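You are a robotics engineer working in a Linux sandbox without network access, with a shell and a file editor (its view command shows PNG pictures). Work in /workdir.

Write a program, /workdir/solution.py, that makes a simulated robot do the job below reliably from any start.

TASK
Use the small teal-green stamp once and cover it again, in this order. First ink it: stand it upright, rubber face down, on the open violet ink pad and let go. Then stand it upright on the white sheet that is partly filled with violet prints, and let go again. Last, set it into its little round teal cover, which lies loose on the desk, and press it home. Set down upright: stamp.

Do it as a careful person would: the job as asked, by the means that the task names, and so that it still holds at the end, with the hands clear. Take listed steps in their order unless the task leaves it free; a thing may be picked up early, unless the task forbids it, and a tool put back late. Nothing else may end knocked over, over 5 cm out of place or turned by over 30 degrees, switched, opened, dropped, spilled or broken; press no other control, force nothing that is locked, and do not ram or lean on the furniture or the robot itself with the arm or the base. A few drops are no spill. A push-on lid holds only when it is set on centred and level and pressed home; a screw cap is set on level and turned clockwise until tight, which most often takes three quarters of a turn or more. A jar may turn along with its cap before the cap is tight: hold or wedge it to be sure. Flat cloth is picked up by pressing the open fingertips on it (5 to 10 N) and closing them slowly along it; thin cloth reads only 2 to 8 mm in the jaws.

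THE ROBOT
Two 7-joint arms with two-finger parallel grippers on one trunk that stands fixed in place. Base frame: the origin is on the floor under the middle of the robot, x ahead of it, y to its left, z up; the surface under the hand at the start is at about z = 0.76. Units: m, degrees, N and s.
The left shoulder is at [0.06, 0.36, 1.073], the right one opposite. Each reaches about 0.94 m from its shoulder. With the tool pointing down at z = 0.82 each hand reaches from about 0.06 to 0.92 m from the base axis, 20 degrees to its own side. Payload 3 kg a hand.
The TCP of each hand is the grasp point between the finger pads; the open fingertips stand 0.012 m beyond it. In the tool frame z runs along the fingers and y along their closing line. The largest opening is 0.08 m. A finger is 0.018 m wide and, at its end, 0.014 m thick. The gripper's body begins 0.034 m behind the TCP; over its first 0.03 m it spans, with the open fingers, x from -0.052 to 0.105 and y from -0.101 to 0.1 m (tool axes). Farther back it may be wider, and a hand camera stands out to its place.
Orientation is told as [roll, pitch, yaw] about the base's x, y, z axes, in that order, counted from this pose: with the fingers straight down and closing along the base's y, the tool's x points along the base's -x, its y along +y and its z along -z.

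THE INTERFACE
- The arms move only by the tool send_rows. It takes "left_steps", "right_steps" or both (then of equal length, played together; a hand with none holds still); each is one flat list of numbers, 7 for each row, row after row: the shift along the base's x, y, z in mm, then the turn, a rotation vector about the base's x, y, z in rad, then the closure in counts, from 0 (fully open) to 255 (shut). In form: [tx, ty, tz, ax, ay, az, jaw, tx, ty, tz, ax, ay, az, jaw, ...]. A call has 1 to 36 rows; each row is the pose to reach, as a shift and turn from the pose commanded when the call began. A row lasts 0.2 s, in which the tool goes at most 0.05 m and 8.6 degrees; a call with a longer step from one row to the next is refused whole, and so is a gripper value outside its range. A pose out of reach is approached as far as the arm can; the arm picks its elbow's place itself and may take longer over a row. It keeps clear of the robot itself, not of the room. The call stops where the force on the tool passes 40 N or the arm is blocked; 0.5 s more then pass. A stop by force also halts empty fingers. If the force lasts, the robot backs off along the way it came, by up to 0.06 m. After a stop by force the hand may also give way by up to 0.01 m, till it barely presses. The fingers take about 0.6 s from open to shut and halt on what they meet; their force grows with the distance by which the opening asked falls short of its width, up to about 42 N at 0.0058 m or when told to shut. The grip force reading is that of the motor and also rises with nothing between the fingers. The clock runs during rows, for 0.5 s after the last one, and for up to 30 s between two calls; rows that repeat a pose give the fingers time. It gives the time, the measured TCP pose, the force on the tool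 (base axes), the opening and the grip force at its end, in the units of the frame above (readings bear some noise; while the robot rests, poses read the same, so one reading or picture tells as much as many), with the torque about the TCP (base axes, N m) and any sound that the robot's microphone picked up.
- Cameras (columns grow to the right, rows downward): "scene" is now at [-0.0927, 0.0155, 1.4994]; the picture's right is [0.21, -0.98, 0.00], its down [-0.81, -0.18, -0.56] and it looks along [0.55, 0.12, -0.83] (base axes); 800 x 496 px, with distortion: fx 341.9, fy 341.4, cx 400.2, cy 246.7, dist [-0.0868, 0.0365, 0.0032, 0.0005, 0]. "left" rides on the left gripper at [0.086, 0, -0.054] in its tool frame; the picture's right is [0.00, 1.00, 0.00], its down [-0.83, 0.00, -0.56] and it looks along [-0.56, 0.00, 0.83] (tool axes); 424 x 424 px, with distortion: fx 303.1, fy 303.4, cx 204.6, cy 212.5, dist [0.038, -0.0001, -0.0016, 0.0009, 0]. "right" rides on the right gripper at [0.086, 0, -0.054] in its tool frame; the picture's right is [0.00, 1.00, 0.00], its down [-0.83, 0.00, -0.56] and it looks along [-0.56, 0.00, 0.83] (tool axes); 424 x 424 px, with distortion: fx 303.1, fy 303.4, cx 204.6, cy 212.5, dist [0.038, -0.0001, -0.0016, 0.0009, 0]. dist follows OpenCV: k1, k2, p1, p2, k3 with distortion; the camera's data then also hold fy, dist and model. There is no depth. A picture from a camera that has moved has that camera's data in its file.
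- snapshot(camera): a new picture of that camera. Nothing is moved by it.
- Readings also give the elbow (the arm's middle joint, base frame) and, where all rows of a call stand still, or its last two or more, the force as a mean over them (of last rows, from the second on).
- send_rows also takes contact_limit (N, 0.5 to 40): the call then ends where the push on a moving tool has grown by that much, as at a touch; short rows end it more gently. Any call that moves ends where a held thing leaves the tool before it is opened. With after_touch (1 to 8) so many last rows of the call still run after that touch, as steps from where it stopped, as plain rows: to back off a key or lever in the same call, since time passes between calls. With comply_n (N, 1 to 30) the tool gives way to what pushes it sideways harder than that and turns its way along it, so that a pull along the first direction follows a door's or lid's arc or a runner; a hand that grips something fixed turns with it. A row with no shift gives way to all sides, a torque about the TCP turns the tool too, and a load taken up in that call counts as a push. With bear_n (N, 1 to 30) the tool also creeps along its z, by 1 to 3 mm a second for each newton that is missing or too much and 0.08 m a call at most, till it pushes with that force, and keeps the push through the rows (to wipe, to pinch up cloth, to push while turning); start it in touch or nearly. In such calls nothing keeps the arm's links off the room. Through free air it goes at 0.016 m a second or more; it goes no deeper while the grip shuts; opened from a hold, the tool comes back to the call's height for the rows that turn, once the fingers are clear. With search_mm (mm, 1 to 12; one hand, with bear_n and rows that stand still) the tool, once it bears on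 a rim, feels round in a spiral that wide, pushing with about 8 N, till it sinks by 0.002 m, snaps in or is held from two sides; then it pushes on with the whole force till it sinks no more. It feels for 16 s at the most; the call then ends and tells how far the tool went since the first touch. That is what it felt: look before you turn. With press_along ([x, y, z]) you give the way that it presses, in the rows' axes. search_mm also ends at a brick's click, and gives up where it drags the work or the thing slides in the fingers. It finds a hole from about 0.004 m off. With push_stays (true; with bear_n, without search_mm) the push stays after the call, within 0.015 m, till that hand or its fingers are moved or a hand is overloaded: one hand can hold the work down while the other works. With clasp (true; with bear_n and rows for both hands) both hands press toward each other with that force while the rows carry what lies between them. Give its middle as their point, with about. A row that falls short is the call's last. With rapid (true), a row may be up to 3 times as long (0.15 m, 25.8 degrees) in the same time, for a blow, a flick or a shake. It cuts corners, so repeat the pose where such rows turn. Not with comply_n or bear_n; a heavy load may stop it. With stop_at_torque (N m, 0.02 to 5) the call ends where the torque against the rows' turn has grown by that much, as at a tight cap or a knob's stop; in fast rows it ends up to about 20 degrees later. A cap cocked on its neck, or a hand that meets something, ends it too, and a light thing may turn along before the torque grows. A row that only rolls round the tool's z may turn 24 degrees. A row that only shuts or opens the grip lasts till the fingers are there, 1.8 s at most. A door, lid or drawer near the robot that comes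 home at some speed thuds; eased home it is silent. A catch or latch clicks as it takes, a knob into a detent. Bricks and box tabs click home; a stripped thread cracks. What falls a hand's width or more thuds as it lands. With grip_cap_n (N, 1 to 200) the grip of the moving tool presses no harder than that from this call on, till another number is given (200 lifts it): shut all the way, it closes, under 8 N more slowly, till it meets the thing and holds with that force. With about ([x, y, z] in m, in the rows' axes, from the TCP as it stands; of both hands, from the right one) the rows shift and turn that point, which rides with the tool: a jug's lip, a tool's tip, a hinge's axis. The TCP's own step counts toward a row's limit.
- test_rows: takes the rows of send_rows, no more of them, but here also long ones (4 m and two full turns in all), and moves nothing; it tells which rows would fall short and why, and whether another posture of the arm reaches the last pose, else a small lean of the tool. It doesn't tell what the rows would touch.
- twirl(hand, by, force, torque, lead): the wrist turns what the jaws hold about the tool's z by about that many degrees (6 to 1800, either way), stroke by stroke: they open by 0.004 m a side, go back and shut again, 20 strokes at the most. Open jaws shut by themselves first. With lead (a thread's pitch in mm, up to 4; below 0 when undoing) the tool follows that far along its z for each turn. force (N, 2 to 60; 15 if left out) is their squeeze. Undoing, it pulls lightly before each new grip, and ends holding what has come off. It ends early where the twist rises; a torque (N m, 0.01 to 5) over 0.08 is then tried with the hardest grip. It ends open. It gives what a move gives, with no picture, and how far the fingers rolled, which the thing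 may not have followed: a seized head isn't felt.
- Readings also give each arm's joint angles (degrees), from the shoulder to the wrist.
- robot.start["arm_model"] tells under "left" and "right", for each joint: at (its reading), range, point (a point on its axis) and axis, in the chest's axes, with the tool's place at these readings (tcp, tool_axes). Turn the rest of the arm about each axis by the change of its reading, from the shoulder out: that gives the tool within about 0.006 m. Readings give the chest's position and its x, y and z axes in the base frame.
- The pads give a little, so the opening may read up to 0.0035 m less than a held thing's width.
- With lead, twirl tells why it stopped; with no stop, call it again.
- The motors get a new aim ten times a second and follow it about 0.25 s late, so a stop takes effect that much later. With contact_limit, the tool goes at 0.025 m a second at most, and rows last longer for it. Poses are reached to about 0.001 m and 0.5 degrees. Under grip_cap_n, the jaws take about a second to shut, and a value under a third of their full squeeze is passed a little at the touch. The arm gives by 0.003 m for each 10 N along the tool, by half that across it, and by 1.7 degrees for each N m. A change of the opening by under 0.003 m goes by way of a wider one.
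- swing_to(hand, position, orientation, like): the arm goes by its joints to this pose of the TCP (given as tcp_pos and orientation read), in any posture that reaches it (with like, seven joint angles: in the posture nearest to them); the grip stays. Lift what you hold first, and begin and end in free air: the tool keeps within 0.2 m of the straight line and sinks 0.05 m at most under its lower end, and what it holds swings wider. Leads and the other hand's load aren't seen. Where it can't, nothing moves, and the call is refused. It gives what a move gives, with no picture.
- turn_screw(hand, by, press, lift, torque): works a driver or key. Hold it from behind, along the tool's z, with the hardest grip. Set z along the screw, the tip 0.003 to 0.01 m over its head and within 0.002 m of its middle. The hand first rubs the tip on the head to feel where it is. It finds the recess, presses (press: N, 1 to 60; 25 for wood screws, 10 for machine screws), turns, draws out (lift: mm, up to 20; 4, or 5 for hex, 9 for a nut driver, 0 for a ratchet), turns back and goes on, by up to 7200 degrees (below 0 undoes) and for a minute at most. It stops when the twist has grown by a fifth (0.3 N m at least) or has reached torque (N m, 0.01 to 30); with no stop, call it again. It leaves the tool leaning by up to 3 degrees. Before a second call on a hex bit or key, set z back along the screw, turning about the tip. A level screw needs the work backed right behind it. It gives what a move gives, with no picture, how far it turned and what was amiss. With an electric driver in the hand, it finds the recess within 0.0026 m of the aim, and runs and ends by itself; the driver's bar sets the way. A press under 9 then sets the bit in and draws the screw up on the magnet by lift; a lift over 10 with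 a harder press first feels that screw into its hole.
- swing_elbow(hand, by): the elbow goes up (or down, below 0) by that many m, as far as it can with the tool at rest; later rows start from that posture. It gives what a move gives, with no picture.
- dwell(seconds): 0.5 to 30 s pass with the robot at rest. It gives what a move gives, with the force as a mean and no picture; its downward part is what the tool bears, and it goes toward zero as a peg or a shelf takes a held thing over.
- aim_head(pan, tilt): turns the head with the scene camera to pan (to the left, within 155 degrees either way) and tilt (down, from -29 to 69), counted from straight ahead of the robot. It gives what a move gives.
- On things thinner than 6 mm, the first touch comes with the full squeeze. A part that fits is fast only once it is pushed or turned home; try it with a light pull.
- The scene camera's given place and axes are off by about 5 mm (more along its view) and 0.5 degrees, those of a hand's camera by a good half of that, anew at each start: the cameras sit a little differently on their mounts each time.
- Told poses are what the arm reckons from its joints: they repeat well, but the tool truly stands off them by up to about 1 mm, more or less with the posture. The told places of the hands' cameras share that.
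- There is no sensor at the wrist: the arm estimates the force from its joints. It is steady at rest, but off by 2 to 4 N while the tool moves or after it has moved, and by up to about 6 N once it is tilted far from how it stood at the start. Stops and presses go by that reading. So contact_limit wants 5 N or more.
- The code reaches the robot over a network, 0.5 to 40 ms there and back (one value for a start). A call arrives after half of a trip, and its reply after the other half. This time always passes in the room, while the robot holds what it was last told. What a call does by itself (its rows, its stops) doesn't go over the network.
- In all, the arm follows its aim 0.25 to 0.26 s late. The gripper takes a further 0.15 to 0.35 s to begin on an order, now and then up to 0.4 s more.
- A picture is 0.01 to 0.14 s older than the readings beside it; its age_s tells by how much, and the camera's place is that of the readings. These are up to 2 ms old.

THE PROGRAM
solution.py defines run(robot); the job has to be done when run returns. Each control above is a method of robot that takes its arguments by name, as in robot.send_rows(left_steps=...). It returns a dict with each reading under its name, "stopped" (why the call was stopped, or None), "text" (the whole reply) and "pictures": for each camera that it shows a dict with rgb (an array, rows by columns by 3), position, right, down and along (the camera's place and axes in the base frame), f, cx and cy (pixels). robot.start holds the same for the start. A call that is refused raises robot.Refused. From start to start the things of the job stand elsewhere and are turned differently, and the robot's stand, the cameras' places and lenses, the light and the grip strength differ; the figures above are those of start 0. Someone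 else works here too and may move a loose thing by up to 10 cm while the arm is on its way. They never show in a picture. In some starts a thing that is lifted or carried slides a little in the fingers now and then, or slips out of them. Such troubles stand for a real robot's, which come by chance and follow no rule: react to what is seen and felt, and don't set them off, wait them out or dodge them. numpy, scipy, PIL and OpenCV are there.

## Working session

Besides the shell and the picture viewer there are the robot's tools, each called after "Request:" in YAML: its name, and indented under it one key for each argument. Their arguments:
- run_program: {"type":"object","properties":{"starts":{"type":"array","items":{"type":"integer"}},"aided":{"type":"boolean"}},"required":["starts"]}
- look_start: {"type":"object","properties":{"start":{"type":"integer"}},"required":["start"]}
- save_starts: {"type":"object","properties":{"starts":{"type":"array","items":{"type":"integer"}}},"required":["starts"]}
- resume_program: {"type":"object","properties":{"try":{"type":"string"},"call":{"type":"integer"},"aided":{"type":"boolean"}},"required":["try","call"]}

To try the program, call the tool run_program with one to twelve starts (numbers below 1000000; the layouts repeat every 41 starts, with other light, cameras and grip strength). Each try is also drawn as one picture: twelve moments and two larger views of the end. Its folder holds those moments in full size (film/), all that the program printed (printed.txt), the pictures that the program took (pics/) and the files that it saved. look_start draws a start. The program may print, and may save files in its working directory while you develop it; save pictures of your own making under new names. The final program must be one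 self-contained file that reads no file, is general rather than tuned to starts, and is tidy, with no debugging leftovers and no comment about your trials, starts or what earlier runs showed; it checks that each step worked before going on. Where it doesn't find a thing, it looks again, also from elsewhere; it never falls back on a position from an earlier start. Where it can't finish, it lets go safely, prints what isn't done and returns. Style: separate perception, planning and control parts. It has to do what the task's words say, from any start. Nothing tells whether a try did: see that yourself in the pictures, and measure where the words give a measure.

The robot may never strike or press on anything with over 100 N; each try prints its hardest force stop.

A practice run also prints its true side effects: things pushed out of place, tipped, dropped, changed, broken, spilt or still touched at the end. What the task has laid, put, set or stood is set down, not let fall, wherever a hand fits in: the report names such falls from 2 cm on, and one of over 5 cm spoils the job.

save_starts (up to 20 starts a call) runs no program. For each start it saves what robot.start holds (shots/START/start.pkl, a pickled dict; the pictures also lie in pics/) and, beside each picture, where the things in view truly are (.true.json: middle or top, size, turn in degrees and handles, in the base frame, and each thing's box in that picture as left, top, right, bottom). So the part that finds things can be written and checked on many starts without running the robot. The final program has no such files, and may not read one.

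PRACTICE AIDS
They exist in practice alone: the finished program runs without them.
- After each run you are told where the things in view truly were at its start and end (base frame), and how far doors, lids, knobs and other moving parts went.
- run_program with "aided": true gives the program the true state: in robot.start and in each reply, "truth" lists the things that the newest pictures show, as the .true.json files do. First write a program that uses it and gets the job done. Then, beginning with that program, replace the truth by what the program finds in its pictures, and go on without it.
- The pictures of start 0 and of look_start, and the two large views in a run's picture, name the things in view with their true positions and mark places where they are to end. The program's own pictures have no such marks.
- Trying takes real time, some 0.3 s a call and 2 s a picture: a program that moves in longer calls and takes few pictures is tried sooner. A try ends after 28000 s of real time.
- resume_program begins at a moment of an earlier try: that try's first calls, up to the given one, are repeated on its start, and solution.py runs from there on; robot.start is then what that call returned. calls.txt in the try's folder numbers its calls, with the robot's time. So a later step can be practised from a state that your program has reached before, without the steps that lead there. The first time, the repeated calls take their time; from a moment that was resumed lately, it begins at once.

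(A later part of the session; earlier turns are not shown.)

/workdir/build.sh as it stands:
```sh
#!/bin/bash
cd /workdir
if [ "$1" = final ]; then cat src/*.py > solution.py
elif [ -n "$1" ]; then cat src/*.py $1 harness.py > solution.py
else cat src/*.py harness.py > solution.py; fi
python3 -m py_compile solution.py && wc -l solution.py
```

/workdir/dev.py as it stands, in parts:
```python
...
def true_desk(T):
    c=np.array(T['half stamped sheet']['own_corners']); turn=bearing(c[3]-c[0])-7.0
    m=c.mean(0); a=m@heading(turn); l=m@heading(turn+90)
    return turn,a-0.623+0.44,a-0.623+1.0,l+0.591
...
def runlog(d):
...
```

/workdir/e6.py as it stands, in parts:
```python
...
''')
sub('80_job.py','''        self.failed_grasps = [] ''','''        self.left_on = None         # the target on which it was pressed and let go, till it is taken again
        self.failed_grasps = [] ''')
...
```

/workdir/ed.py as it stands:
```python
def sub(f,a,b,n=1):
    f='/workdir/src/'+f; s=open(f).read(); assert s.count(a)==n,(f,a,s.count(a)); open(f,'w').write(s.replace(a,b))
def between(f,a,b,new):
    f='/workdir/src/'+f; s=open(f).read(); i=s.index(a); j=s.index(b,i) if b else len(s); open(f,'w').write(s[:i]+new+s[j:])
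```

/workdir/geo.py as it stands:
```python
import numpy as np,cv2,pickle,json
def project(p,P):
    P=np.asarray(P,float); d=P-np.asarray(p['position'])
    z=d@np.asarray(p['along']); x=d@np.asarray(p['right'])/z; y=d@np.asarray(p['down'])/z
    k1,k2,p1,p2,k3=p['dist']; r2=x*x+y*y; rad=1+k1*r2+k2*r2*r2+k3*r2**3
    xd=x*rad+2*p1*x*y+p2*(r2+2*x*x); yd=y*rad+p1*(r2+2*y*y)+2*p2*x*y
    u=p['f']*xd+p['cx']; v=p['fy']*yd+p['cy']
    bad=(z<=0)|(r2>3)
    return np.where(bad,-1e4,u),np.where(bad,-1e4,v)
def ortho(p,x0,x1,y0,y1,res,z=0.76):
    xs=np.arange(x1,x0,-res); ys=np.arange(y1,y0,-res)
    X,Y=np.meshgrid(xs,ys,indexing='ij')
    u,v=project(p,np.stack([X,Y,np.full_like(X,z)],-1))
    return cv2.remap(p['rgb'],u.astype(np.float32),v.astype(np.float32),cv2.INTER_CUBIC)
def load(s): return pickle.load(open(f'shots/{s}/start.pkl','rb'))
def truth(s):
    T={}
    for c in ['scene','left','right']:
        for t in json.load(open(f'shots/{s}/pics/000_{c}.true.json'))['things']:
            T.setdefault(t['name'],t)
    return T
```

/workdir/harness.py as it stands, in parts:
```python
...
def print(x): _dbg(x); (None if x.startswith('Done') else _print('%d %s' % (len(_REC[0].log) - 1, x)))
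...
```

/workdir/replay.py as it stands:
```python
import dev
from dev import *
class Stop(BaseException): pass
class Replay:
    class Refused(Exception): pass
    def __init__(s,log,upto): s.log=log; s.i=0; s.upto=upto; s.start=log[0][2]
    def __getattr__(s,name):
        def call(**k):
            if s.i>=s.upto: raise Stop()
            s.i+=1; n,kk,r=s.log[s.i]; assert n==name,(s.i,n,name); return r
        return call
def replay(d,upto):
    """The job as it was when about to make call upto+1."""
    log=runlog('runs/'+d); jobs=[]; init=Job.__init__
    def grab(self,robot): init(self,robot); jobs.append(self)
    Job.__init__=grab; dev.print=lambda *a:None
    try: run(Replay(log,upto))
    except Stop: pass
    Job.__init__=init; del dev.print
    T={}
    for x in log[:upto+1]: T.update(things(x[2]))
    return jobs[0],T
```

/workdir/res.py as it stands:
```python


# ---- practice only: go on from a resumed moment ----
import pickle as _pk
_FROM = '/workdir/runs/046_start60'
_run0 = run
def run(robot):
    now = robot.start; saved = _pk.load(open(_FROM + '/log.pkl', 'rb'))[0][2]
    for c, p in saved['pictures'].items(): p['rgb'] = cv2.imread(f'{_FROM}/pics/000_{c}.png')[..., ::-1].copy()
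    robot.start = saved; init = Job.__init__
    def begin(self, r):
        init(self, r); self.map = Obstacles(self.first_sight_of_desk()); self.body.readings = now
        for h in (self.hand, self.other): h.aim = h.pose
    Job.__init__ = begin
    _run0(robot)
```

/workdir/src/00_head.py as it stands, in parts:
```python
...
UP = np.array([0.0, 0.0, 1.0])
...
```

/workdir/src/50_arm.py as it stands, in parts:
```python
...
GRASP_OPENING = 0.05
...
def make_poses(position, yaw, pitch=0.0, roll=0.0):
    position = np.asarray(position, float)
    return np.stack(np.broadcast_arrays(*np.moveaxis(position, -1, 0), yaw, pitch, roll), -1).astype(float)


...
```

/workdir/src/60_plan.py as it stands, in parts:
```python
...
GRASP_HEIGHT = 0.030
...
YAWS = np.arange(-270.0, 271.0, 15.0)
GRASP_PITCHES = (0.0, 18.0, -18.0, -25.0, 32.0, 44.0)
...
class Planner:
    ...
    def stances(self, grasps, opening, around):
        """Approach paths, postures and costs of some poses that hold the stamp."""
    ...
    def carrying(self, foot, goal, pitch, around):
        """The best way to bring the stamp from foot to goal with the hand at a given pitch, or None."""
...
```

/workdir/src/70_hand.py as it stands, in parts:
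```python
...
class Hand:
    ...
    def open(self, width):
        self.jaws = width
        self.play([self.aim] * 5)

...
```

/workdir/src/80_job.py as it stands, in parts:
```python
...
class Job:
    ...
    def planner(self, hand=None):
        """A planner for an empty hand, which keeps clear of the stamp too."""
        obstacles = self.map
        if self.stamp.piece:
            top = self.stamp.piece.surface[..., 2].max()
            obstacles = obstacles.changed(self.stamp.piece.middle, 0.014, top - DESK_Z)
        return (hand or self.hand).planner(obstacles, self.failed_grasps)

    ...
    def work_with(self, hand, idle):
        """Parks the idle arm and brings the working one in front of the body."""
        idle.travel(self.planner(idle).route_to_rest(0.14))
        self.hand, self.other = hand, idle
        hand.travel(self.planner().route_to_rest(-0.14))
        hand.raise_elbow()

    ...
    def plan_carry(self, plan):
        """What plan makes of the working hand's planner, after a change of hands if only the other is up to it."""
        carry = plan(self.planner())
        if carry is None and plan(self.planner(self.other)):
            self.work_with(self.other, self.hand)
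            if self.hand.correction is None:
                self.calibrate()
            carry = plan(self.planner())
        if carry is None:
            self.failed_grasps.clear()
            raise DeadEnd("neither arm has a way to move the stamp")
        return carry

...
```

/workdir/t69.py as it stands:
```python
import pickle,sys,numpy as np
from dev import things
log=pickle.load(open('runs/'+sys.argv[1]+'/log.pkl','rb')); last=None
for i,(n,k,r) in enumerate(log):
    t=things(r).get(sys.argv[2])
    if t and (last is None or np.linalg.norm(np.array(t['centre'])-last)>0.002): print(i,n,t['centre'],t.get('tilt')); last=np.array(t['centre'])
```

```bash
cd /workdir && cat runs/048_start151/debug.txt | tail -32; cat > t74.py <<'EOF'
from replay import *
job,T=replay('048_start151',56)
EOF
cat > t74.py <<'EOF'
from replay import *
import dev
class Halt(BaseException): pass
orig=Job.plan_carry; cnt=[0]; keep={}
def pc(self,plan):
    cnt[0]+=1
    if cnt[0]==3: keep['job']=self; raise Stop()
    return orig(self,plan)
Job.plan_carry=pc
job,T=replay('048_start151',200)
print(job.desk,true_desk(T)); pl=job.planner(); print(np.degrees(pl.joints),pl.pose)
for p in GRASP_PITCHES:
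    ends=make_poses(job.cover.place+GRASP_HEIGHT*UP,YAWS,p); gr=make_poses(job.stamp.place+GRASP_HEIGHT*UP,YAWS,p)
    a=pl.stances(gr,GRASP_OPENING,job.map)[2]; b=pl.stances(ends,GRASP_OPENING,job.map)[2]
    print(p,'pick',{int(y):int(c) for y,c in zip(YAWS,a) if c<np.inf},'\n   place',{int(y):int(c) for y,c in zip(YAWS,b) if c<np.inf}, pl.carrying(job.stamp.place,job.cover.place,p,job.map) is not None)
EOF
python3 t74.py
```

```text
   30 look_holding foot [-0.6  0.1 29.8] axis [0.7 0.5] sup 0.93 open 19.4 z 31.3 tilt 0.9 err [-0.  -0.8 -1.1] true tilt 1
   30 find pad True [693.6  73.7 772. ]
   33 look_holding foot [-0.5  0.1 29.8] axis [0.7 0.7] sup 1.00 open 19.0 z 17.0 tilt 1.0 err [ 0.1 -1.  -1.3] true tilt 1
   35 dab True z 42.3 F [-2.7, 0.6, 11.9]
   38 find stamp True [693.6  75.  772. ] tilt 0 sup 0.86 err [ 0.6 -0.  -0.4] true tilt 0
Done: ink the stamp.
   38 plan_carry left pitch 0>0 yaw 75>60 z 0.821 cost 8
   40 find stamp True [693.5  75.  772. ] tilt 0 sup 0.92 err [ 0.5 -0.  -0.4] true tilt 0
   43 find stamp True [693.   73.5 772. ] tilt 0 sup 0.98 err [-0.  -1.5 -0.4] true tilt 0
   48 look_holding foot [-0.1  0.1 29.9] axis [0.1 0.2] sup 1.00 open 19.4 z 31.0 tilt 0.1 err [-0.6 -0.8 -0.3] true tilt 0
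   48 find sheet True [ 645.6 -144.3  760. ]
   51 look_holding foot [-0.1  0.1 29.8] axis [0.1 0.4] sup 0.96 open 19.0 z 5.9 tilt 0.3 err [-0.2 -0.6 -0.5] true tilt 0
   53 dab True z 29.5 F [-0.6, -2.1, 10.3]
   56 find stamp True [ 646.  -143.7  760. ] tilt 0 sup 0.95 err [-0.   0.3 -0.4] true tilt 1
Done: stamp the sheet.
Trying to cover the stamp: neither arm has a way to move the stamp.
   59 find lost False
   61 find lost True [ 647.1 -143.2  760. ] tilt 0 level 0 err [ 1.1  0.8 -0.4] true tilt 1
   61 plan_carry left pitch 44>44 yaw -150>-165 z 0.821 cost 93
   64 find stamp True [ 647.8 -142.6  760. ] tilt 0 sup 0.90 err [ 1.8  1.4 -0.4] true tilt 1
   67 find stamp True [ 648.  -142.7  760. ] tilt 0 sup 0.90 err [ 2.   1.3 -0.4] true tilt 1
   73 look_holding foot [-20.5  -0.   21.7] axis [39.6  0.9] sup 1.00 open 19.8 z 31.0 tilt 1.0 err [ 1.8  1.  -0.3] true tilt 1
   73 find cover True [943.9 246.7 762. ] sup 1.00 err [ 1.9  0.7 -0.1] true tilt 0
   76 look_holding foot [-20.9  -1.2  21.3] axis [40.4  2.7] sup 0.85 open 19.4 z 11.4 tilt 2.9 err [ 1.9  2.  -0. ] true tilt 1
   79 look_holding foot [-20.3  -0.7  22.1] axis [39.3  1.8] sup 0.67 open 19.4 z 10.5 tilt 1.7 err [2.4 1.2 0.2] true tilt 2
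   82 look_holding foot [-20.9   1.2  21.4] axis [40.3 -1.1] sup 0.85 open 19.4 z 11.3 tilt 3.5 err [ 2.5  0.5 -0. ] true tilt 2
   [83 send_rows] heard: snap | stopped in row 15 (left hand): the force on the tool changed by as much as was asked; the 
   83 touch_down True z 32.2 F [0.2, -1.1, 1.9]
   85 dab True z 32.2 F [-1.6, -0.4, 10.5]
   88 find stamp True [943.1 245.9 760. ] tilt 0 sup 0.90 err [ 2.1  0.9 -1.4] true tilt 0
Done: cover the stamp.
calls, pictures 28, cpu 28
Desk(turn=-0.5, near=np.float64(0.5424085097572019), far=np.float64(1.1008554774637918), wall=np.float64(0.4513133836591261)) (np.float64(1.320996677130287), np.float64(0.5487579123220159), np.float64(1.108757912322016), np.float64(0.4310877732813251))
[46.8 58.2 -9.9 62.1  9.8 60.5 96.8] [ 0.645 -0.144  0.844 60.2    0.1    0.1  ]
0.0 pick {-255: 52, -240: 38, -225: 36, -210: 34, -195: 32, -180: 30, -165: 28, -150: 27, -135: 25, -120: 23, -105: 21, -90: 19, -75: 17, -60: 15, -45: 13, -30: 12, -15: 10, 0: 8, 15: 6, 30: 4, 45: 2, 60: 0, 75: 20} 
   place {} False
18.0 pick {-255: 48, -240: 38, -225: 36, -210: 34, -195: 32, -180: 30, -165: 34, 30: 5, 45: 3, 60: 3, 75: 3, 90: 25} 
   place {} False
-18.0 pick {-150: 27, -135: 25, -120: 23, -105: 21, -90: 19, -75: 17, -60: 15, -45: 14, -30: 12, -15: 10, 0: 8, 15: 6, 30: 5, 45: 3, 60: 3} 
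   place {} False
-25.0 pick {-135: 32, -120: 29, -105: 25, -90: 23, -75: 21, -60: 19, -45: 17, -30: 15, -15: 14, 0: 12, 15: 10, 30: 9, 45: 7, 60: 11} 
   place {} False
32.0 pick {45: 5, 60: 4, 75: 5, 90: 6, 105: 11} 
   place {} False
44.0 pick {45: 40, 60: 8, 75: 9, 90: 10, 105: 11, 120: 14} 
   place {} False
```

```bash
cd /workdir && cat >> t74.py <<'EOF'
from t4 import go
log=runlog('runs/048_start151'); r=log[3][2]; print(log[3][0])
pl.joints=np.radians(r['left_joint angles']); o=r['left_orientation']; pl.pose=np.array([*r['left_tcp_pos'],o[2],o[1],o[0]]); print(np.degrees(pl.joints),pl.pose)
for p in GRASP_PITCHES:
    ends=make_poses(job.cover.place+GRASP_HEIGHT*UP,YAWS,p); gr=make_poses(job.stamp.place+GRASP_HEIGHT*UP,YAWS,p)
    a=pl.stances(gr,GRASP_OPENING,job.map)[2]; b=pl.stances(ends,GRASP_OPENING,job.map)[2]
    print(p,'pick',{int(y):int(c) for y,c in zip(YAWS,a) if c<np.inf},'\n   place',{int(y):int(c) for y,c in zip(YAWS,b) if c<np.inf}, pl.carrying(job.stamp.place,job.cover.place,p,job.map) is not None)
EOF
python3 t74.py | tail -14; grep -h "plan_carry" runs/*_start{28,69,110}/debug.txt; grep -l "neither" runs/*/printed.txt
```

```text
swing_elbow
[ 10.5 -30.6   9.6 143.6   5.2  66.7  16.7] [ 0.42   0.22   1.103 -0.1   -0.1    0.1  ]
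0.0 pick {-255: 94, -240: 30, -225: 28, -210: 26, -195: 24, -180: 22, -165: 20, -150: 19, -135: 17, -120: 15, -105: 13, -90: 12, -75: 12, -60: 12, -45: 12, -30: 12, -15: 12, 0: 12, 15: 12, 30: 12, 45: 12, 60: 12, 75: 119} 
   place {} False
18.0 pick {-255: 78, -240: 30, -225: 28, -210: 26, -195: 24, -180: 22, -165: 21, -150: 19, -135: 17, -120: 15, -105: 33, 30: 12, 45: 12, 60: 12, 75: 13} 
   place {} False
-18.0 pick {-150: 19, -135: 17, -120: 15, -105: 13, -90: 12, -75: 12, -60: 12, -45: 12, -30: 12, -15: 12, 0: 12, 15: 12, 30: 12, 45: 12, 60: 108} 
   place {} False
-25.0 pick {-135: 24, -120: 21, -105: 17, -90: 16, -75: 16, -60: 16, -45: 16, -30: 16, -15: 16, 0: 16, 15: 16, 30: 16, 45: 26} 
   place {} False
32.0 pick {-255: 48, -240: 30, -225: 28, -210: 26, -195: 25, -180: 23, -165: 21, -150: 19, -135: 17, -120: 71, 45: 12, 60: 12, 75: 12, 90: 12, 105: 111} 
   place {} False
44.0 pick {-255: 36, -240: 33, -225: 31, -210: 29, -195: 28, -180: 26, -165: 24, -150: 22, -135: 20, 45: 38, 60: 15, 75: 15, 90: 15, 105: 17, 120: 19, 135: 41} 
   place {-180: 81, -165: 22} True
   21 plan_carry left pitch 0>0 yaw -45>-45 z 0.816 cost 13
   37 plan_carry left pitch -18>-18 yaw -45>-45 z 0.816 cost 27
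   54 plan_carry left pitch 44>44 yaw -165>-165 z 0.816 cost 90
   21 plan_carry left pitch 0>0 yaw -45>-45 z 0.816 cost 13
   37 plan_carry left pitch -18>-18 yaw -45>-45 z 0.816 cost 28
   54 plan_carry left pitch 44>44 yaw -165>-165 z 0.816 cost 90
   21 plan_carry left pitch 0>0 yaw 75>75 z 0.818 cost 14
   38 plan_carry left pitch 0>0 yaw 75>60 z 0.818 cost 10
   61 plan_carry left pitch 44>44 yaw -165>-165 z 0.818 cost 96
runs/028_start3/printed.txt
runs/030_start45/printed.txt
runs/033_start69/printed.txt
runs/034_start68/printed.txt
runs/044_start207/printed.txt
runs/045_start207/printed.txt
runs/048_start151/printed.txtgrep: runs/*_start110/debug.txt: No such file or directory
```

```bash
cd /workdir && python3 - <<'EOF'
from ed import *
sub('80_job.py','''        """What plan makes of the working hand's planner, after a change of hands if only the other is up to it."""
        carry = plan(self.planner())
        if carry is None and plan(self.planner(self.other)):
            self.work_with(self.other, self.hand)
            if self.hand.correction is None:
''','''        """What plan makes of the hand's planner: as the arm stands, else after a change of hands or of posture."""
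        carry = plan(self.planner())
        if carry is None:
            if plan(self.planner(self.other)):
                self.work_with(self.other, self.hand)
            else:
                self.work_with(self.hand, self.other)
            if self.hand.correction is None:
''')
EOF
./build.sh; cat src/10_view.py src/25_calib.py
```

```text
2056 solution.py
# ----------------------------------------------------------------------------
# Perception: cameras
# ----------------------------------------------------------------------------
@dataclass(frozen=True)
class Patch:
    """A level grid of cells; rows run along x and columns along y."""
    x0: float
    y0: float
    rows: int
    cols: int
    cell: float

    @classmethod
    def around(cls, centre, half, cell):
        n = int(round(half / cell))
        return cls(centre[0] - n * cell, centre[1] - n * cell, 2 * n + 1, 2 * n + 1, cell)

    @classmethod
    def covering(cls, points, cell):
        low, high = points[:, :2].min(0), points[:, :2].max(0)
        return cls(*low, *(np.ceil((high - low) / cell).astype(int) + 1), cell)

    def place(self, row, col, z=DESK_Z):
        row, col = np.asarray(row, float), np.asarray(col, float)
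        return np.stack([self.x0 + row * self.cell, self.y0 + col * self.cell, np.full(row.shape, z)], -1)

    def places(self, z=DESK_Z):
        return self.place(*np.indices((self.rows, self.cols)), z)

    def index(self, points):
        return (points[..., 0] - self.x0) / self.cell, (points[..., 1] - self.y0) / self.cell


@dataclass(frozen=True)
class View:
    """A picture with its camera. The columns of axes are right, down and along."""
    rgb: np.ndarray
    position: np.ndarray
    axes: np.ndarray
    lens: np.ndarray
    dist: np.ndarray
    clear: np.ndarray           # False where the robot's own fingers are in the way

    @classmethod
    def of(cls, picture):
        rgb = np.asarray(picture["rgb"], np.float32)
        axes = np.column_stack([picture[k] for k in ("right", "down", "along")])
        lens = np.array([[picture["f"], 0, picture["cx"]],
                         [0, picture.get("fy", picture["f"]), picture["cy"]], [0, 0, 1]])
        return cls(rgb, np.array(picture["position"], float), Rotation.from_matrix(axes).as_matrix(), lens,
                   np.array(picture.get("dist", np.zeros(5)), float), np.ones(rgb.shape[:2], bool))

    def project(self, points):
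        """Pixels (column, row) of points; far outside the picture for those out of sight."""
        local = (np.asarray(points) - self.position) @ self.axes
        depth = np.maximum(local[..., 2], 1e-6)
        x, y = local[..., 0] / depth, local[..., 1] / depth
        r2 = x * x + y * y
        lost = r2 > 2.5
        x, y, r2 = (np.where(lost, 0.0, a) for a in (x, y, r2))
        k1, k2, p1, p2, k3 = self.dist
        radial = 1 + r2 * (k1 + r2 * (k2 + r2 * k3))
        u = self.lens[0, 0] * (x * radial + 2 * p1 * x * y + p2 * (r2 + 2 * x * x)) + self.lens[0, 2]
        v = self.lens[1, 1] * (y * radial + p1 * (r2 + 2 * y * y) + 2 * p2 * x * y) + self.lens[1, 2]
        return np.where(lost[..., None], -1e3, np.stack([u, v], -1))

    def scale(self, point):
        """Pixels to the metre at a point."""
        return self.lens[0, 0] / np.linalg.norm(point - self.position)

    def rays(self, pixels):
        """The rays through the pixels, each as long as takes it one metre down."""
        pixels = np.asarray(pixels, float)
        flat = cv2.undistortPoints(pixels.reshape(-1, 1, 2), self.lens, self.dist).reshape(-1, 2)
        rays = np.column_stack([flat, np.ones(len(flat))]) @ self.axes.T
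        return (rays / np.maximum(-rays[:, 2:], 1e-3)).reshape(pixels.shape[:-1] + (3,))

    def cast(self, pixels, z):
        """Where the rays through the pixels meet the level plane at height z."""
        return self.position + self.rays(pixels) * (self.position[2] - z)

    def sample(self, image, pixels):
        """Values of an image at an array of pixels, and whether each pixel shows the room."""
        u, v = (np.ascontiguousarray(pixels[..., k], np.float32) for k in (0, 1))
        values = cv2.remap(image, u, v, cv2.INTER_LINEAR, borderMode=cv2.BORDER_REPLICATE)
        return values, cv2.remap(self.clear.astype(np.float32), u, v, cv2.INTER_LINEAR) > 0.99

    def from_above(self, patch, z=DESK_Z):
        """The picture as a map of the level plane at height z, and which cells were seen."""
        return self.sample(self.rgb, self.project(patch.places(z)))

    def corrected(self, correction):
        """This view with its camera shifted and turned (a rotation vector) in the camera's own axes."""
        return replace(self, position=self.position + self.axes @ correction[:3],
                       axes=self.axes @ Rotation.from_rotvec(correction[3:]).as_matrix())

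    def without(self, solids):
        """This view with the outlines of some convex solids (arrays of corners) blanked."""
        clear = self.clear.astype(np.uint8)
        for corners in solids:
            pixels = self.project(corners).reshape(-1, 2)
            pixels = pixels[pixels[:, 0] > -999]
            if len(pixels) > 2:
                cv2.fillConvexPoly(clear, cv2.convexHull(np.round(pixels).astype(np.int32)), 0)
        return replace(self, clear=clear.astype(bool))


def smooth(image, sigma):
    return cv2.GaussianBlur(image, (0, 0), sigma)


def disc(radius):
    r = max(1, int(round(radius)))
    return cv2.getStructuringElement(cv2.MORPH_ELLIPSE, (2 * r + 1, 2 * r + 1))


def opened(mask, radius):
    return cv2.morphologyEx(mask.astype(np.uint8), cv2.MORPH_OPEN, disc(radius)).astype(bool)


def closed(mask, radius):
    return cv2.morphologyEx(mask.astype(np.uint8), cv2.MORPH_CLOSE, disc(radius)).astype(bool)


def grown(mask, radius):
    return cv2.dilate(mask.astype(np.uint8), disc(radius)).astype(bool)


def convex(mask):
    hull = cv2.convexHull(cv2.findNonZero(mask.astype(np.uint8)))
    return cv2.fillConvexPoly(np.zeros(mask.shape, np.uint8), hull, 1).astype(bool)


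def tints(rgb):
    """Log ratios of green to red and of blue to green; very dark pixels come out grey."""
    red, green, blue = np.moveaxis(np.log(rgb + 5), -1, 0)
    return green - red, blue - green


def violet(rgb, least=0.42):
    return tints(smooth(rgb, 0.7))[1] > least


def detail(rgb, seen, fine, coarse):
    """Band-passed log brightness per colour, which changes little with exposure and glare."""
    log = np.log(rgb + 12) * seen[..., None]
    weight = seen.astype(np.float32)
    near, far = (smooth(log, s) / np.maximum(smooth(weight, s), 1e-3)[..., None] for s in (fine, coarse))
    return ((near - far) * seen[..., None]).astype(np.float32)


# ----------------------------------------------------------------------------
# Perception: how a hand's camera really sits on its mount
# ----------------------------------------------------------------------------
def matching_pixels(first, second, patch):
    """Pairs of pixels at which two views show the same spots of the desk's plane."""
    maps, seen = zip(*(view.from_above(patch) for view in (first, second)))
    both = ~grown(~(seen[0] & seen[1]), 6)
    marks = [detail(m, s, 1.6, 8.0)[..., :2].mean(-1) for m, s in zip(maps, seen)]
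    if both.mean() < 0.1:
        return np.zeros((2, 0, 2))
    one, two = (np.clip(128 + 40 * m / m[both].std(), 0, 255).astype(np.uint8) for m in marks)
    spots = cv2.goodFeaturesToTrack(one, 150, 0.08, 10, mask=(~grown(~both, 14)).astype(np.uint8), blockSize=9)
    if spots is None:
        return np.zeros((2, 0, 2))
    there, found, _ = cv2.calcOpticalFlowPyrLK(one, two, spots, None, winSize=(31, 31), maxLevel=2)
    back, _, _ = cv2.calcOpticalFlowPyrLK(two, one, there, None, winSize=(31, 31), maxLevel=2)
    good = (found[:, 0] > 0) & (np.linalg.norm(back - spots, axis=-1)[:, 0] < 0.5)
    return np.array([view.project(patch.place(cells[good, 0, 1], cells[good, 0, 0]))
                     for view, cells in ((first, spots), (second, there))])


def calibrate(views, centre):
    """The camera's correction that makes views of the desk around centre agree, or None."""
    patch = Patch.around(centre, 0.11, 0.0007)
    pairs = [(a, b) for a in range(len(views)) for b in range(a)]
    doubt = np.repeat([0.004, 0.006], 3)
    correction = np.zeros(6)
    for tolerance in (0.001, 0.0003, 0.0002):
        fixed = [view.corrected(correction) for view in views]
        matches = [(a, b, matching_pixels(fixed[a], fixed[b], patch)) for a, b in pairs]
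        matches = [match for match in matches if match[2].shape[1] >= 10]
        if len(matches) < len(views):
            return None

        def gaps(x):
            moved = [view.corrected(x) for view in views]
            return np.vstack([moved[a].cast(pixels[0], DESK_Z) - moved[b].cast(pixels[1], DESK_Z)
                              for a, b, pixels in matches])[:, :2]

        correction = least_squares(lambda x: np.append(gaps(x) / tolerance, x / doubt), correction,
                                   loss="soft_l1", x_scale=doubt).x
    return correction if np.median(np.linalg.norm(gaps(correction), axis=1)) < 0.0008 else None
```

```bash
cd /workdir && cat src/30_teal.py src/35_fallen.py
```

```text
# ----------------------------------------------------------------------------
# Perception: the stamp and its cover, by their outlines
# ----------------------------------------------------------------------------
def surface_of(profile):
    """Rings of points on a body of revolution about z."""
    heights = np.union1d(profile[:, 0], np.arange(0, profile[-1, 0], 0.0015))
    radii = np.interp(heights, *profile.T)
    return radii[:, None, None] * heading(np.arange(0.0, 360.0, 4.0)) + heights[:, None, None] * UP


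STAMP, COVER, COVERED_STAMP = (surface_of(p) for p in (STAMP_PROFILE, COVER_PROFILE, COVERED_PROFILE))


@dataclass(frozen=True)
class Piece:
    """A round teal thing: its shape, the middle of its foot, its axis, and how well a picture bore it out."""
    shape: np.ndarray
    foot: np.ndarray
    axis: np.ndarray
    support: float = 0.0

    @property
    def length(self):
        return self.shape[-1, 0, 2]

    @property
    def middle(self):
        return self.foot + self.axis * self.length / 2

    @property
    def tilt(self):
        return np.degrees(np.arccos(np.clip(self.axis[2], -1, 1)))

    @property
    def fallen(self):
        return self.tilt > 8

    @property
    def frame(self):
        """The base's axes as rows, after the shortest turn that takes z to the piece's axis."""
        halfway = self.axis + UP
        return (np.eye(3) - np.outer(halfway, halfway) / max(halfway[2], 1e-9)) * [[1], [1], [-1]]

    @property
    def surface(self):
        return self.foot + self.shape @ self.frame

    @property
    def level(self):
        """The height of its lowest point."""
        return self.surface[..., 2].min()

    def placed(self, middle, axis):
        return replace(self, foot=middle - unit(axis) * self.length / 2, axis=unit(axis))

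    def moved(self, turn, shift):
        return replace(self, foot=turn @ self.foot + shift, axis=turn @ self.axis)

    def silhouette(self, view):
        mask = np.zeros(view.clear.shape, np.uint8)
        rings = np.round(16 * view.project(self.surface[:, ::2])).astype(np.int32)
        if rings.min() > -15000:
            for lower, upper in zip(rings, rings[1:]):
                cv2.fillConvexPoly(mask, cv2.convexHull(np.vstack([lower, upper])), 1, shift=4)
        return mask.astype(bool)


def outline(view, piece):
    """Points of the piece's shape that lie on its outline in a view, with the outward directions there."""
    mask = piece.silhouette(view).astype(np.uint8)
    borders, _ = cv2.findContours(mask, cv2.RETR_EXTERNAL, cv2.CHAIN_APPROX_NONE)
    if not borders or len(borders[0]) < 12:
        return np.zeros((0, 3)), np.zeros((0, 2))
    border = borders[0][::1 + len(borders[0]) // 130, 0]
    down, right = np.gradient(smooth(mask.astype(np.float32), 2.0))
    normals = -unit(np.column_stack([g[border[:, 1], border[:, 0]] for g in (right, down)]) + 1e-9)
    pixels = view.project(piece.surface).reshape(-1, 2)
    out, along = (n @ pixels.T - (n * border).sum(1, keepdims=True) for n in (normals, normals[:, ::-1] * [-1, 1]))
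    chosen = np.argmax(np.where((np.abs(along) < 2) & (out < 3), out, -np.inf), 1)
    return piece.shape.reshape(-1, 3)[chosen], normals


def teal_signals(view, shape):
    """Three images: one that falls from teal to desk or sheet, one that falls from teal to pad, and blueness."""
    red_weight = 1.15 if shape is COVER else 1.6            # ink stains make the stamp dark rather than green
    rgb = smooth(view.rgb, 0.8)
    red, green, blue = np.moveaxis(rgb, -1, 0)
    return np.dstack([green - red_weight * red, 2 * green - red - 0.7 * blue, tints(rgb)[1]])


@dataclass(frozen=True)
class Edges:
    """Where teal ends along a set of lines in a picture."""
    pixels: np.ndarray
    strength: np.ndarray
    in_sight: np.ndarray
    on_pad: np.ndarray          # the pad lies behind the edge
    faded: np.ndarray           # the teal turns into the pad's colour before it ends


def teal_edges(view, signals, pixels, normals, reach):
    steps = np.arange(-reach - 1, reach + 1.01, 0.25)
    values, seen = view.sample(signals, pixels[:, None] + steps[:, None] * normals[:, None])
    in_sight, on_pad = seen[:, np.abs(steps) < 2.1].all(1), values[:, steps > 1, 2].max(1) > 0.52
    values = np.where(on_pad[:, None], values[..., 1], values[..., 0])
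    falls = np.where(seen[:, :-4] & seen[:, 4:], values[:, :-4] - values[:, 4:], 0)
    steps = steps[2:-2]
    best = np.argmax(falls * (1 - 0.3 * (steps / reach) ** 2), 1)
    strength = falls[np.arange(len(best)), best]
    peak = np.maximum(falls - 0.6 * strength[:, None], 0) * (np.abs(steps - steps[best, None]) < 2.1)
    found = pixels + ((peak * steps).sum(1) / np.maximum(peak.sum(1), 1e-6))[:, None] * normals
    within, beyond = view.sample(signals, np.array([found - 2 * normals, found + 2 * normals]))[0][..., 2]
    return Edges(found, strength, in_sight, on_pad, on_pad & ((within > STAIN_BLUENESS) | (beyond < 0.52)))


def tamed(misses):
    """Misses whose squares grow only slowly once they are large."""
    return np.sign(misses) * np.sqrt(np.log1p(misses ** 2))


def fit_outline(view, guess, shifts, leans, reach):
    """Moves a piece till its outline lies on the picture's edges, which are sought within reach.

    The rows of shifts and leans are the ways in which its middle and its axis may move, each
    as long as such a move is likely to be.
    """
    def posed(x):
        return guess.placed(guess.middle + x[:len(shifts)] @ shifts, guess.axis + x[len(shifts):] @ leans)

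    def misses(x):
        piece = posed(x)
        return ((view.project(piece.foot + points @ piece.frame) - pixels) * normals).sum(1)

    signals, scale = teal_signals(view, guess.shape), view.scale(guess.middle)
    x = np.zeros(len(shifts) + len(leans))
    for width in np.maximum(np.round(scale * reach * np.array([1.0, 0.6, 0.3, 0.0])), 2):
        piece = posed(x)
        points, normals = outline(view, piece)
        if not len(points):
            return replace(guess, support=0.0)
        edges = teal_edges(view, signals, view.project(piece.foot + points @ piece.frame), normals, width)
        judged = edges.in_sight & ~(edges.faded & (points[:, 2] < INKED_HEIGHT) & (guess.shape is STAMP))
        good = judged & (edges.strength > max(2.0, 0.2 * np.percentile(edges.strength, 75)))
        if good.sum() < 10 or edges.in_sight.mean() < 0.3:
            return replace(guess, support=0.0)
        points, normals, pixels = points[good], normals[good], edges.pixels[good]
        weight = np.sqrt(40 / len(points))
        x = least_squares(lambda x: np.append(weight * tamed(misses(x) / (0.25 * width)), x), x, xtol=1e-4).x
    tolerance = max(0.6, 0.0004 * scale) * np.where(edges.on_pad[good], 1.5, 1.0)
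    return replace(posed(x), support=(np.abs(misses(x)) < tolerance).sum() / judged.sum())


def teal_mask(view):
    greener, bluer = tints(smooth(view.rgb, 0.8))
    return view.clear & (greener > 0.22) & (greener - bluer > 0.17) & (bluer > -0.4)


def stained_mask(view):
    """All that may be part of the stamp once it has ink on it."""
    return view.clear & (violet(view.rgb) | (tints(smooth(view.rgb, 0.8))[0] > 0.22))


def teal_blobs(view, desk):
    """Masks and places of the teal patches on the desk that have about the size of the stamp or its cover."""
    labels, count = ndimage.label(closed(teal_mask(view), 2))
    for label in 1 + np.flatnonzero(np.bincount(labels.ravel())[1:] >= 12):
        blob = labels == label
        place = view.cast(ndimage.center_of_mass(blob)[::-1], DESK_Z + 0.01)
        area = blob.sum() / view.scale(place) ** 2
        if 0.00004 < area < 0.0022 and desk.holds(place, -0.02):
            yield blob, place


def guesses(view, blob):
    """What a teal patch may be: the cover, or the stamp standing on the desk or the pad."""
    pixel = ndimage.center_of_mass(blob)[::-1]
    low = view.cast(pixel, DESK_Z + 0.003)
    away = unit((low - view.position) * [1, 1, 0])
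    for shift in (0.0, 0.007):
        yield Piece(COVER, low + shift * away - 0.003 * UP, UP)
    for level in (DESK_Z, DESK_Z + PAD_HEIGHT):
        yield Piece(STAMP, view.cast(pixel, level + 0.018) - 0.018 * UP, UP)


def fit_standing(view, guess, reach=0.007):
    return fit_outline(view, guess, 0.01 * np.eye(3)[:2], np.zeros((0, 3)), reach)


def on_pad(view, piece):
    """Whether the surface round a piece is violet."""
    ring = piece.foot + 0.017 * heading(np.arange(0.0, 360.0, 10.0))
    masks = np.dstack([violet(view.rgb), piece.silhouette(view)]).astype(np.float32)
    (values,), (seen,) = view.sample(masks, view.project(ring[None]))
    return 2 * (values[:, 0] > 0.5)[seen & (values[:, 1] == 0)].sum() > (seen & (values[:, 1] == 0)).sum()


def share_of(mask, view, piece):
    """How much of what the view shows of a piece lies in a mask."""
    inside = piece.silhouette(view) & view.clear
    return mask[inside].sum() / max(inside.sum(), 1)


def merit(view, piece, blob):
    """How well a piece explains a teal patch: edges met, no teal left over, and a stamp teal all over."""
    spill = (blob & ~grown(piece.silhouette(view) & view.clear, 1)).sum() / blob.sum()
    if piece.shape is COVER:
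        return piece.support - 1.5 * spill
    bare = max(0.7 - share_of(blob, view, piece), 0)
    wrong_level = on_pad(view, piece) != (piece.foot[2] > DESK_Z + PAD_HEIGHT / 2)
    return piece.support - 1.5 * spill - bare - 0.2 * wrong_level


def find_pieces(view, desk):
    """Each stamp or cover that a view may show, with its lead over the other reading of that patch.

    A patch that is partly out of sight has no lead.
    """
    fringe = grown(np.pad(~view.clear, 1, constant_values=True), 3)[1:-1, 1:-1]
    for blob, _ in teal_blobs(view, desk):
        fits = [fit_standing(view, guess) for guess in guesses(view, blob)]
        merits = np.array([merit(view, fit, blob) for fit in fits])
        is_cover = np.array([fit.shape is COVER for fit in fits])
        for own in (is_cover, ~is_cover):
            best = np.argmax(np.where(own, merits, -np.inf))
            if merits[best] > 0.5:
                lead = merits[best] - max(merits[~own].max(), 0.3)
                yield fits[best], min(lead, 0.0) if (blob & fringe).any() else lead


def find_piece(views, desk, shape):
    """The clearest sighting of the stamp or the cover, or None."""
    sightings = [(piece, lead) for view in views for piece, lead in find_pieces(view, desk)
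                 if piece.shape is shape and lead > 0.12]
    return max(sightings, key=lambda sighting: sighting[1])[0] if sightings else None


def follow_piece(view, piece):
    """The piece, placed more exactly if it stands, provided that the view shows it about where it was; else None."""
    if piece.fallen:
        return piece if share_of(stained_mask(view), view, piece) > 0.5 else None
    piece = max((fit_standing(view, piece, reach) for reach in (0.002, 0.007)), key=lambda fit: fit.support)
    return piece if piece.support > 0.62 and share_of(teal_mask(view), view, piece) > 0.1 else None


def find_held_stamp(view, grasped, tool):
    """The stamp between the fingers, or None. Since the grasp it may have slid along them and leant toward one."""
    shifts = np.diag([0.0002, 0.002, 0.005]) @ tool.T
    leans = np.array([0.08 * tool[:, 1], 0.007 * np.cross(tool[:, 1], grasped.axis)])
    fits = [fit_outline(view, replace(grasped, foot=grasped.foot + slide * tool[:, 2]), shifts, leans, 0.003)
            for slide in (0.0, 0.003, 0.007, 0.011, 0.015, 0.019)]
    former = np.nonzero(grasped.silhouette(view))
    teal = teal_mask(view)[former]
    best = max(fits, key=lambda fit: fit.support - 2 * (teal & ~fit.silhouette(view)[former]).mean())
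    may_hang_askew = (best.foot - grasped.foot) @ tool[:, 2] > 0.008
    return best if best.support > (0.6 if may_hang_askew else 0.35) else None


# ----------------------------------------------------------------------------
# Perception: the stamp after a fall, when it may stand, lean or lie anyhow
# ----------------------------------------------------------------------------
SKIN = STAMP[STAMP[:, 0, 2] > 0.004][::-4, ::8].reshape(-1, 3)
CORE_HEIGHTS = np.arange(0.007, 0.036, 0.0025)
CORE_RADII = np.interp(CORE_HEIGHTS, *STAMP_PROFILE.T)


class TealRegion:
    """A teal patch in one view, with the ink-coloured parts round it that may belong to the stamp too."""

    def __init__(self, view, blob, place):
        self.distances = [ndimage.distance_transform_edt(~mask & view.clear) / view.scale(place)
                          for mask in (blob, blob | stained_mask(view))]
        border = np.argwhere(blob & grown(~blob, 1))[:, ::-1]
        self.rays = unit(view.rays(border[np.linspace(0, len(border) - 1, 60).astype(int)]))
        self.view = view

    def misses(self, stamp):
        """How far the stamp stands out of the patch, and the patch out of the stamp."""
        pixels = self.view.project(stamp.foot + SKIN @ stamp.frame).T[::-1]
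        off_teal, off_stains = (ndimage.map_coordinates(d, pixels, order=1, mode="nearest") for d in self.distances)
        core = stamp.foot + np.outer(CORE_HEIGHTS, stamp.axis) - self.view.position
        spilt = (np.linalg.norm(np.cross(self.rays[:, None], core), axis=-1) - CORE_RADII).min(1)
        return np.append(off_stains + 0.2 * off_teal * (SKIN[:, 2] > INKED_HEIGHT), np.maximum(spilt, 0))


def fit_regions(regions, middle, axis, may_lean=True):
    """The stamp near a given pose that best explains the regions, and its miss in mm, with leaning held against it."""
    guess = Piece(STAMP, middle, axis)

    def posed(x):
        return guess.placed(middle + 0.01 * x[:3], axis + may_lean * x[3:] @ guess.frame[:2])

    def misses(x):
        stamp = posed(x)
        return 1000 * np.concatenate([region.misses(stamp) for region in regions])

    fit = least_squares(misses, np.zeros(5), loss="soft_l1", xtol=3e-3, max_nfev=30)
    return posed(fit.x), np.abs(fit.fun).mean() + 0.03 * may_lean


def find_fallen_stamp(views, desk):
    """The stamp as the last view and two before it agree on it, or None."""
    sightings = [(view, blob, place) for view in views for blob, place in teal_blobs(view, desk)]
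    fits = []
    for middle in [place for view, _, place in sightings if view is views[-1]]:
        nearby = [sighting for sighting in sightings if apart(sighting[2], middle) < 0.03][-3:]
        if nearby[0][0] is not views[-1]:
            regions = [TealRegion(*sighting) for sighting in nearby]
            fits.append(fit_regions(regions, middle, UP, may_lean=False))
            upright = resting(fits[-1][0], level_under(fits[-1][0]))
            if any(fit_standing(region.view, upright).support < 0.85 for region in regions):
                fits += [fit_regions(regions, middle, axis) for axis in (UP, *heading(np.arange(0.0, 360.0, 60.0)))]
    fits = [(stamp, miss) for stamp, miss in fits if miss < 0.5 and -0.005 < stamp.level - DESK_Z < PAD_HEIGHT + 0.005]
    return min(fits, key=lambda fit: fit[1])[0] if fits else None


def level_under(stamp):
    """The height of what a roughly known stamp rests on: the desk, or else the pad or its lid."""
    return DESK_Z + PAD_HEIGHT * (stamp.level > DESK_Z + PAD_HEIGHT / 2)


def resting(stamp, level):
    return replace(stamp, foot=stamp.foot + (level - stamp.level) * UP)


def lying(stamp, place, direction):
    """The stamp on its side, with its middle over a place and its top that way."""
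    return resting(stamp.placed(place, heading(direction) + UP / np.tan(np.radians(LYING_TILT))), place[2])


def settled(stamp, cover):
    """A roughly known stamp, put exactly as it can rest, which may also be loose in the cover."""
    level = level_under(stamp)
    if not stamp.fallen:
        stamp = stamp.placed(stamp.middle, UP)
        level = DESK_Z + COVER_SEAT if apart(stamp.foot, cover.foot) < 0.005 else level
    elif abs(stamp.tilt - LYING_TILT) < 5:
        stamp = lying(stamp, stamp.middle, bearing(stamp.axis))
    return resting(stamp, level)
```

```bash
cd /workdir && python3 - <<'EOF'
import pickle
log=pickle.load(open('runs/047_start60/log.pkl','rb'))
print([(i,n,r.get('time')) for i,(n,k,r) in enumerate(log[:6])])
EOF
grep -n "" runs/046_start60/calls.txt | sed -n 80,100p | tr '\n' ';'; ./build.sh res.py
```

```text
[(0, 'start', 170.7), (1, 'send_rows', 172.5), (2, 'send_rows', 176.2), (3, 'swing_elbow', 177.1), (4, 'send_rows', 180.1), (5, 'snapshot', None)]
80:80 145.3 s snapshot;81:81 147.0 s send_rows;82:82 150.9 s send_rows;83:83 151.0 s snapshot;84:84 152.7 s send_rows;85:85 157.0 s send_rows;86:86 161.5 s send_rows;87:87 162.6 s send_rows;88:88 164.8 s send_rows;89:89 166.9 s send_rows;90:90 168.0 s send_rows;91:91 170.7 s send_rows;92:92 170.7 s snapshot;93:93 173.7 s send_rows;94:94 173.8 s snapshot;95:95 177.2 s send_rows;96:96 177.2 s snapshot;97:97 179.8 s send_rows;98:98 179.9 s snapshot;99:99 187.6 s send_rows;100:100 188.9 s send_rows;2071 solution.py
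```

Request:
resume_program:
  try: "046_start60"
  call: 91
  aided: true

```text
start 60: the program ran to its end; ended at 526 s after 172 calls; force stops 0; side effects: none; picture: runs/049_start60/film.png
truly, at the start (base frame, m): teal smile stamp middle [0.729, 0.234, 0.78], turned 178.0 degrees; violet ink pad middle [0.604, 0.3, 0.766], turned -24.0 degrees; half stamped sheet middle [0.673, -0.091, 0.76], its own corners [[0.513, -0.005, 0.76], [0.539, -0.214, 0.76], [0.834, -0.177, 0.76], [0.808, 0.031, 0.761]], 100% lying open; cover of the teal stamp middle [0.887, 0.224, 0.763], turned 39.0 degrees; lid of the violet ink pad middle [0.75, 0.3, 0.766], turned -90.0 degrees; pink wink stamp middle [0.688, 0.035, 0.782], turned -50.0 degrees; cream heart stamp middle [0.721, 0.041, 0.782], turned -100.0 degrees; cover of the pink stamp middle [0.688, 0.035, 0.763], turned -50.0 degrees; cover of the cream stamp middle [0.721, 0.041, 0.763], turned -100.0 degrees
truly, at the end (base frame, m): teal smile stamp middle [0.888, 0.225, 0.782], turned 30.0 degrees; violet ink pad middle [0.604, 0.3, 0.766], turned -24.0 degrees; half stamped sheet middle [0.632, -0.105, 0.76], its own corners [[0.465, -0.033, 0.76], [0.508, -0.239, 0.76], [0.799, -0.177, 0.76], [0.755, 0.028, 0.761]], 100% lying open; cover of the teal stamp middle [0.888, 0.225, 0.763], turned 39.0 degrees; lid of the red ink pad middle [0.59, -0.63, 0.77], turned -86.0 degrees; red ink pad middle [0.59, -0.628, 0.766], turned -86.0 degrees; lid of the green ink pad middle [0.585, -0.75, 0.77], turned -93.0 degrees; green ink pad middle [0.585, -0.748, 0.766], turned -93.0 degrees
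51 Trying to ink the stamp: the stamp does not stand yet.
94 Trying to stamp the sheet: the left arm was stopped in row 17 (left hand): the held thing left the tool; the commanded pose is now the measured one.
144 Trying to cover the stamp: the left arm was stopped in row 20 (left hand): the held thing left the tool; the commanded pose is now the measured one.
172 calls, pictures 52, cpu 36
```

```bash
cd /workdir && python3 t69.py 046_start60 'half stamped sheet'; echo; python3 t69.py 049_start60 'cream heart stamp'; python3 t69.py 049_start60 'pink wink stamp'; python3 t69.py 049_start60 'lid of the violet ink pad'; grep -n "Trying\|dab\|plan_carry\|Done" runs/046_start60/debug.txt | head -30 | cut -c1-150; ./build.sh
```

```text
0 start [0.673, -0.091, 0.76] None
53 send_rows [0.675, -0.089, 0.761] None
54 send_rows [0.663, -0.098, 0.76] None
68 send_rows [0.635, -0.104, 0.76] None
69 send_rows [0.633, -0.105, 0.76] None
75 send_rows [0.631, -0.104, 0.76] None

0 start [0.721, 0.041, 0.782] 0
0 start [0.688, 0.035, 0.782] 0
5 snapshot [0.75, 0.3, 0.766] 0
6:Done: look over the desk.
7:   21 plan_carry left pitch 0>0 yaw -15>-15 z 0.821 cost 13
13:   35 dab True z 43.4 F [-5.3, -0.1, 13.1]
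15:Done: ink the stamp.
16:   38 plan_carry left pitch 0>0 yaw -15>-15 z 0.821 cost 14
22:   53 dab True z 30.5 F [-1.0, 0.4, 9.4]
24:Trying to stamp the sheet: the stamp is not seen standing on the printed sheet.
27:   61 plan_carry left pitch 0>0 yaw 15>15 z 0.821 cost 4
33:   75 dab True z 30.3 F [-1.4, -0.5, 10.9]
35:Done: stamp the sheet.
36:   78 plan_carry left pitch -18>-18 yaw 15>15 z 0.821 cost 34
40:Trying to cover the stamp: the left arm was stopped in row 3 (left hand): the held thing left the tool; the commanded pose is now the measured one.
45:   98 plan_carry left pitch 41>41 yaw 106>-20 z 0.823 cost 249
49:Trying to cover the stamp: the left arm was stopped in row 8 (left hand): the held thing left the tool; the commanded pose is now the measured one.
68:Trying to cover the stamp: the teal stamp is nowhere to be seen.
87:Trying to cover the stamp: the teal stamp is nowhere to be seen.
106:Trying to cover the stamp: the teal stamp is nowhere to be seen.
2056 solution.py
```

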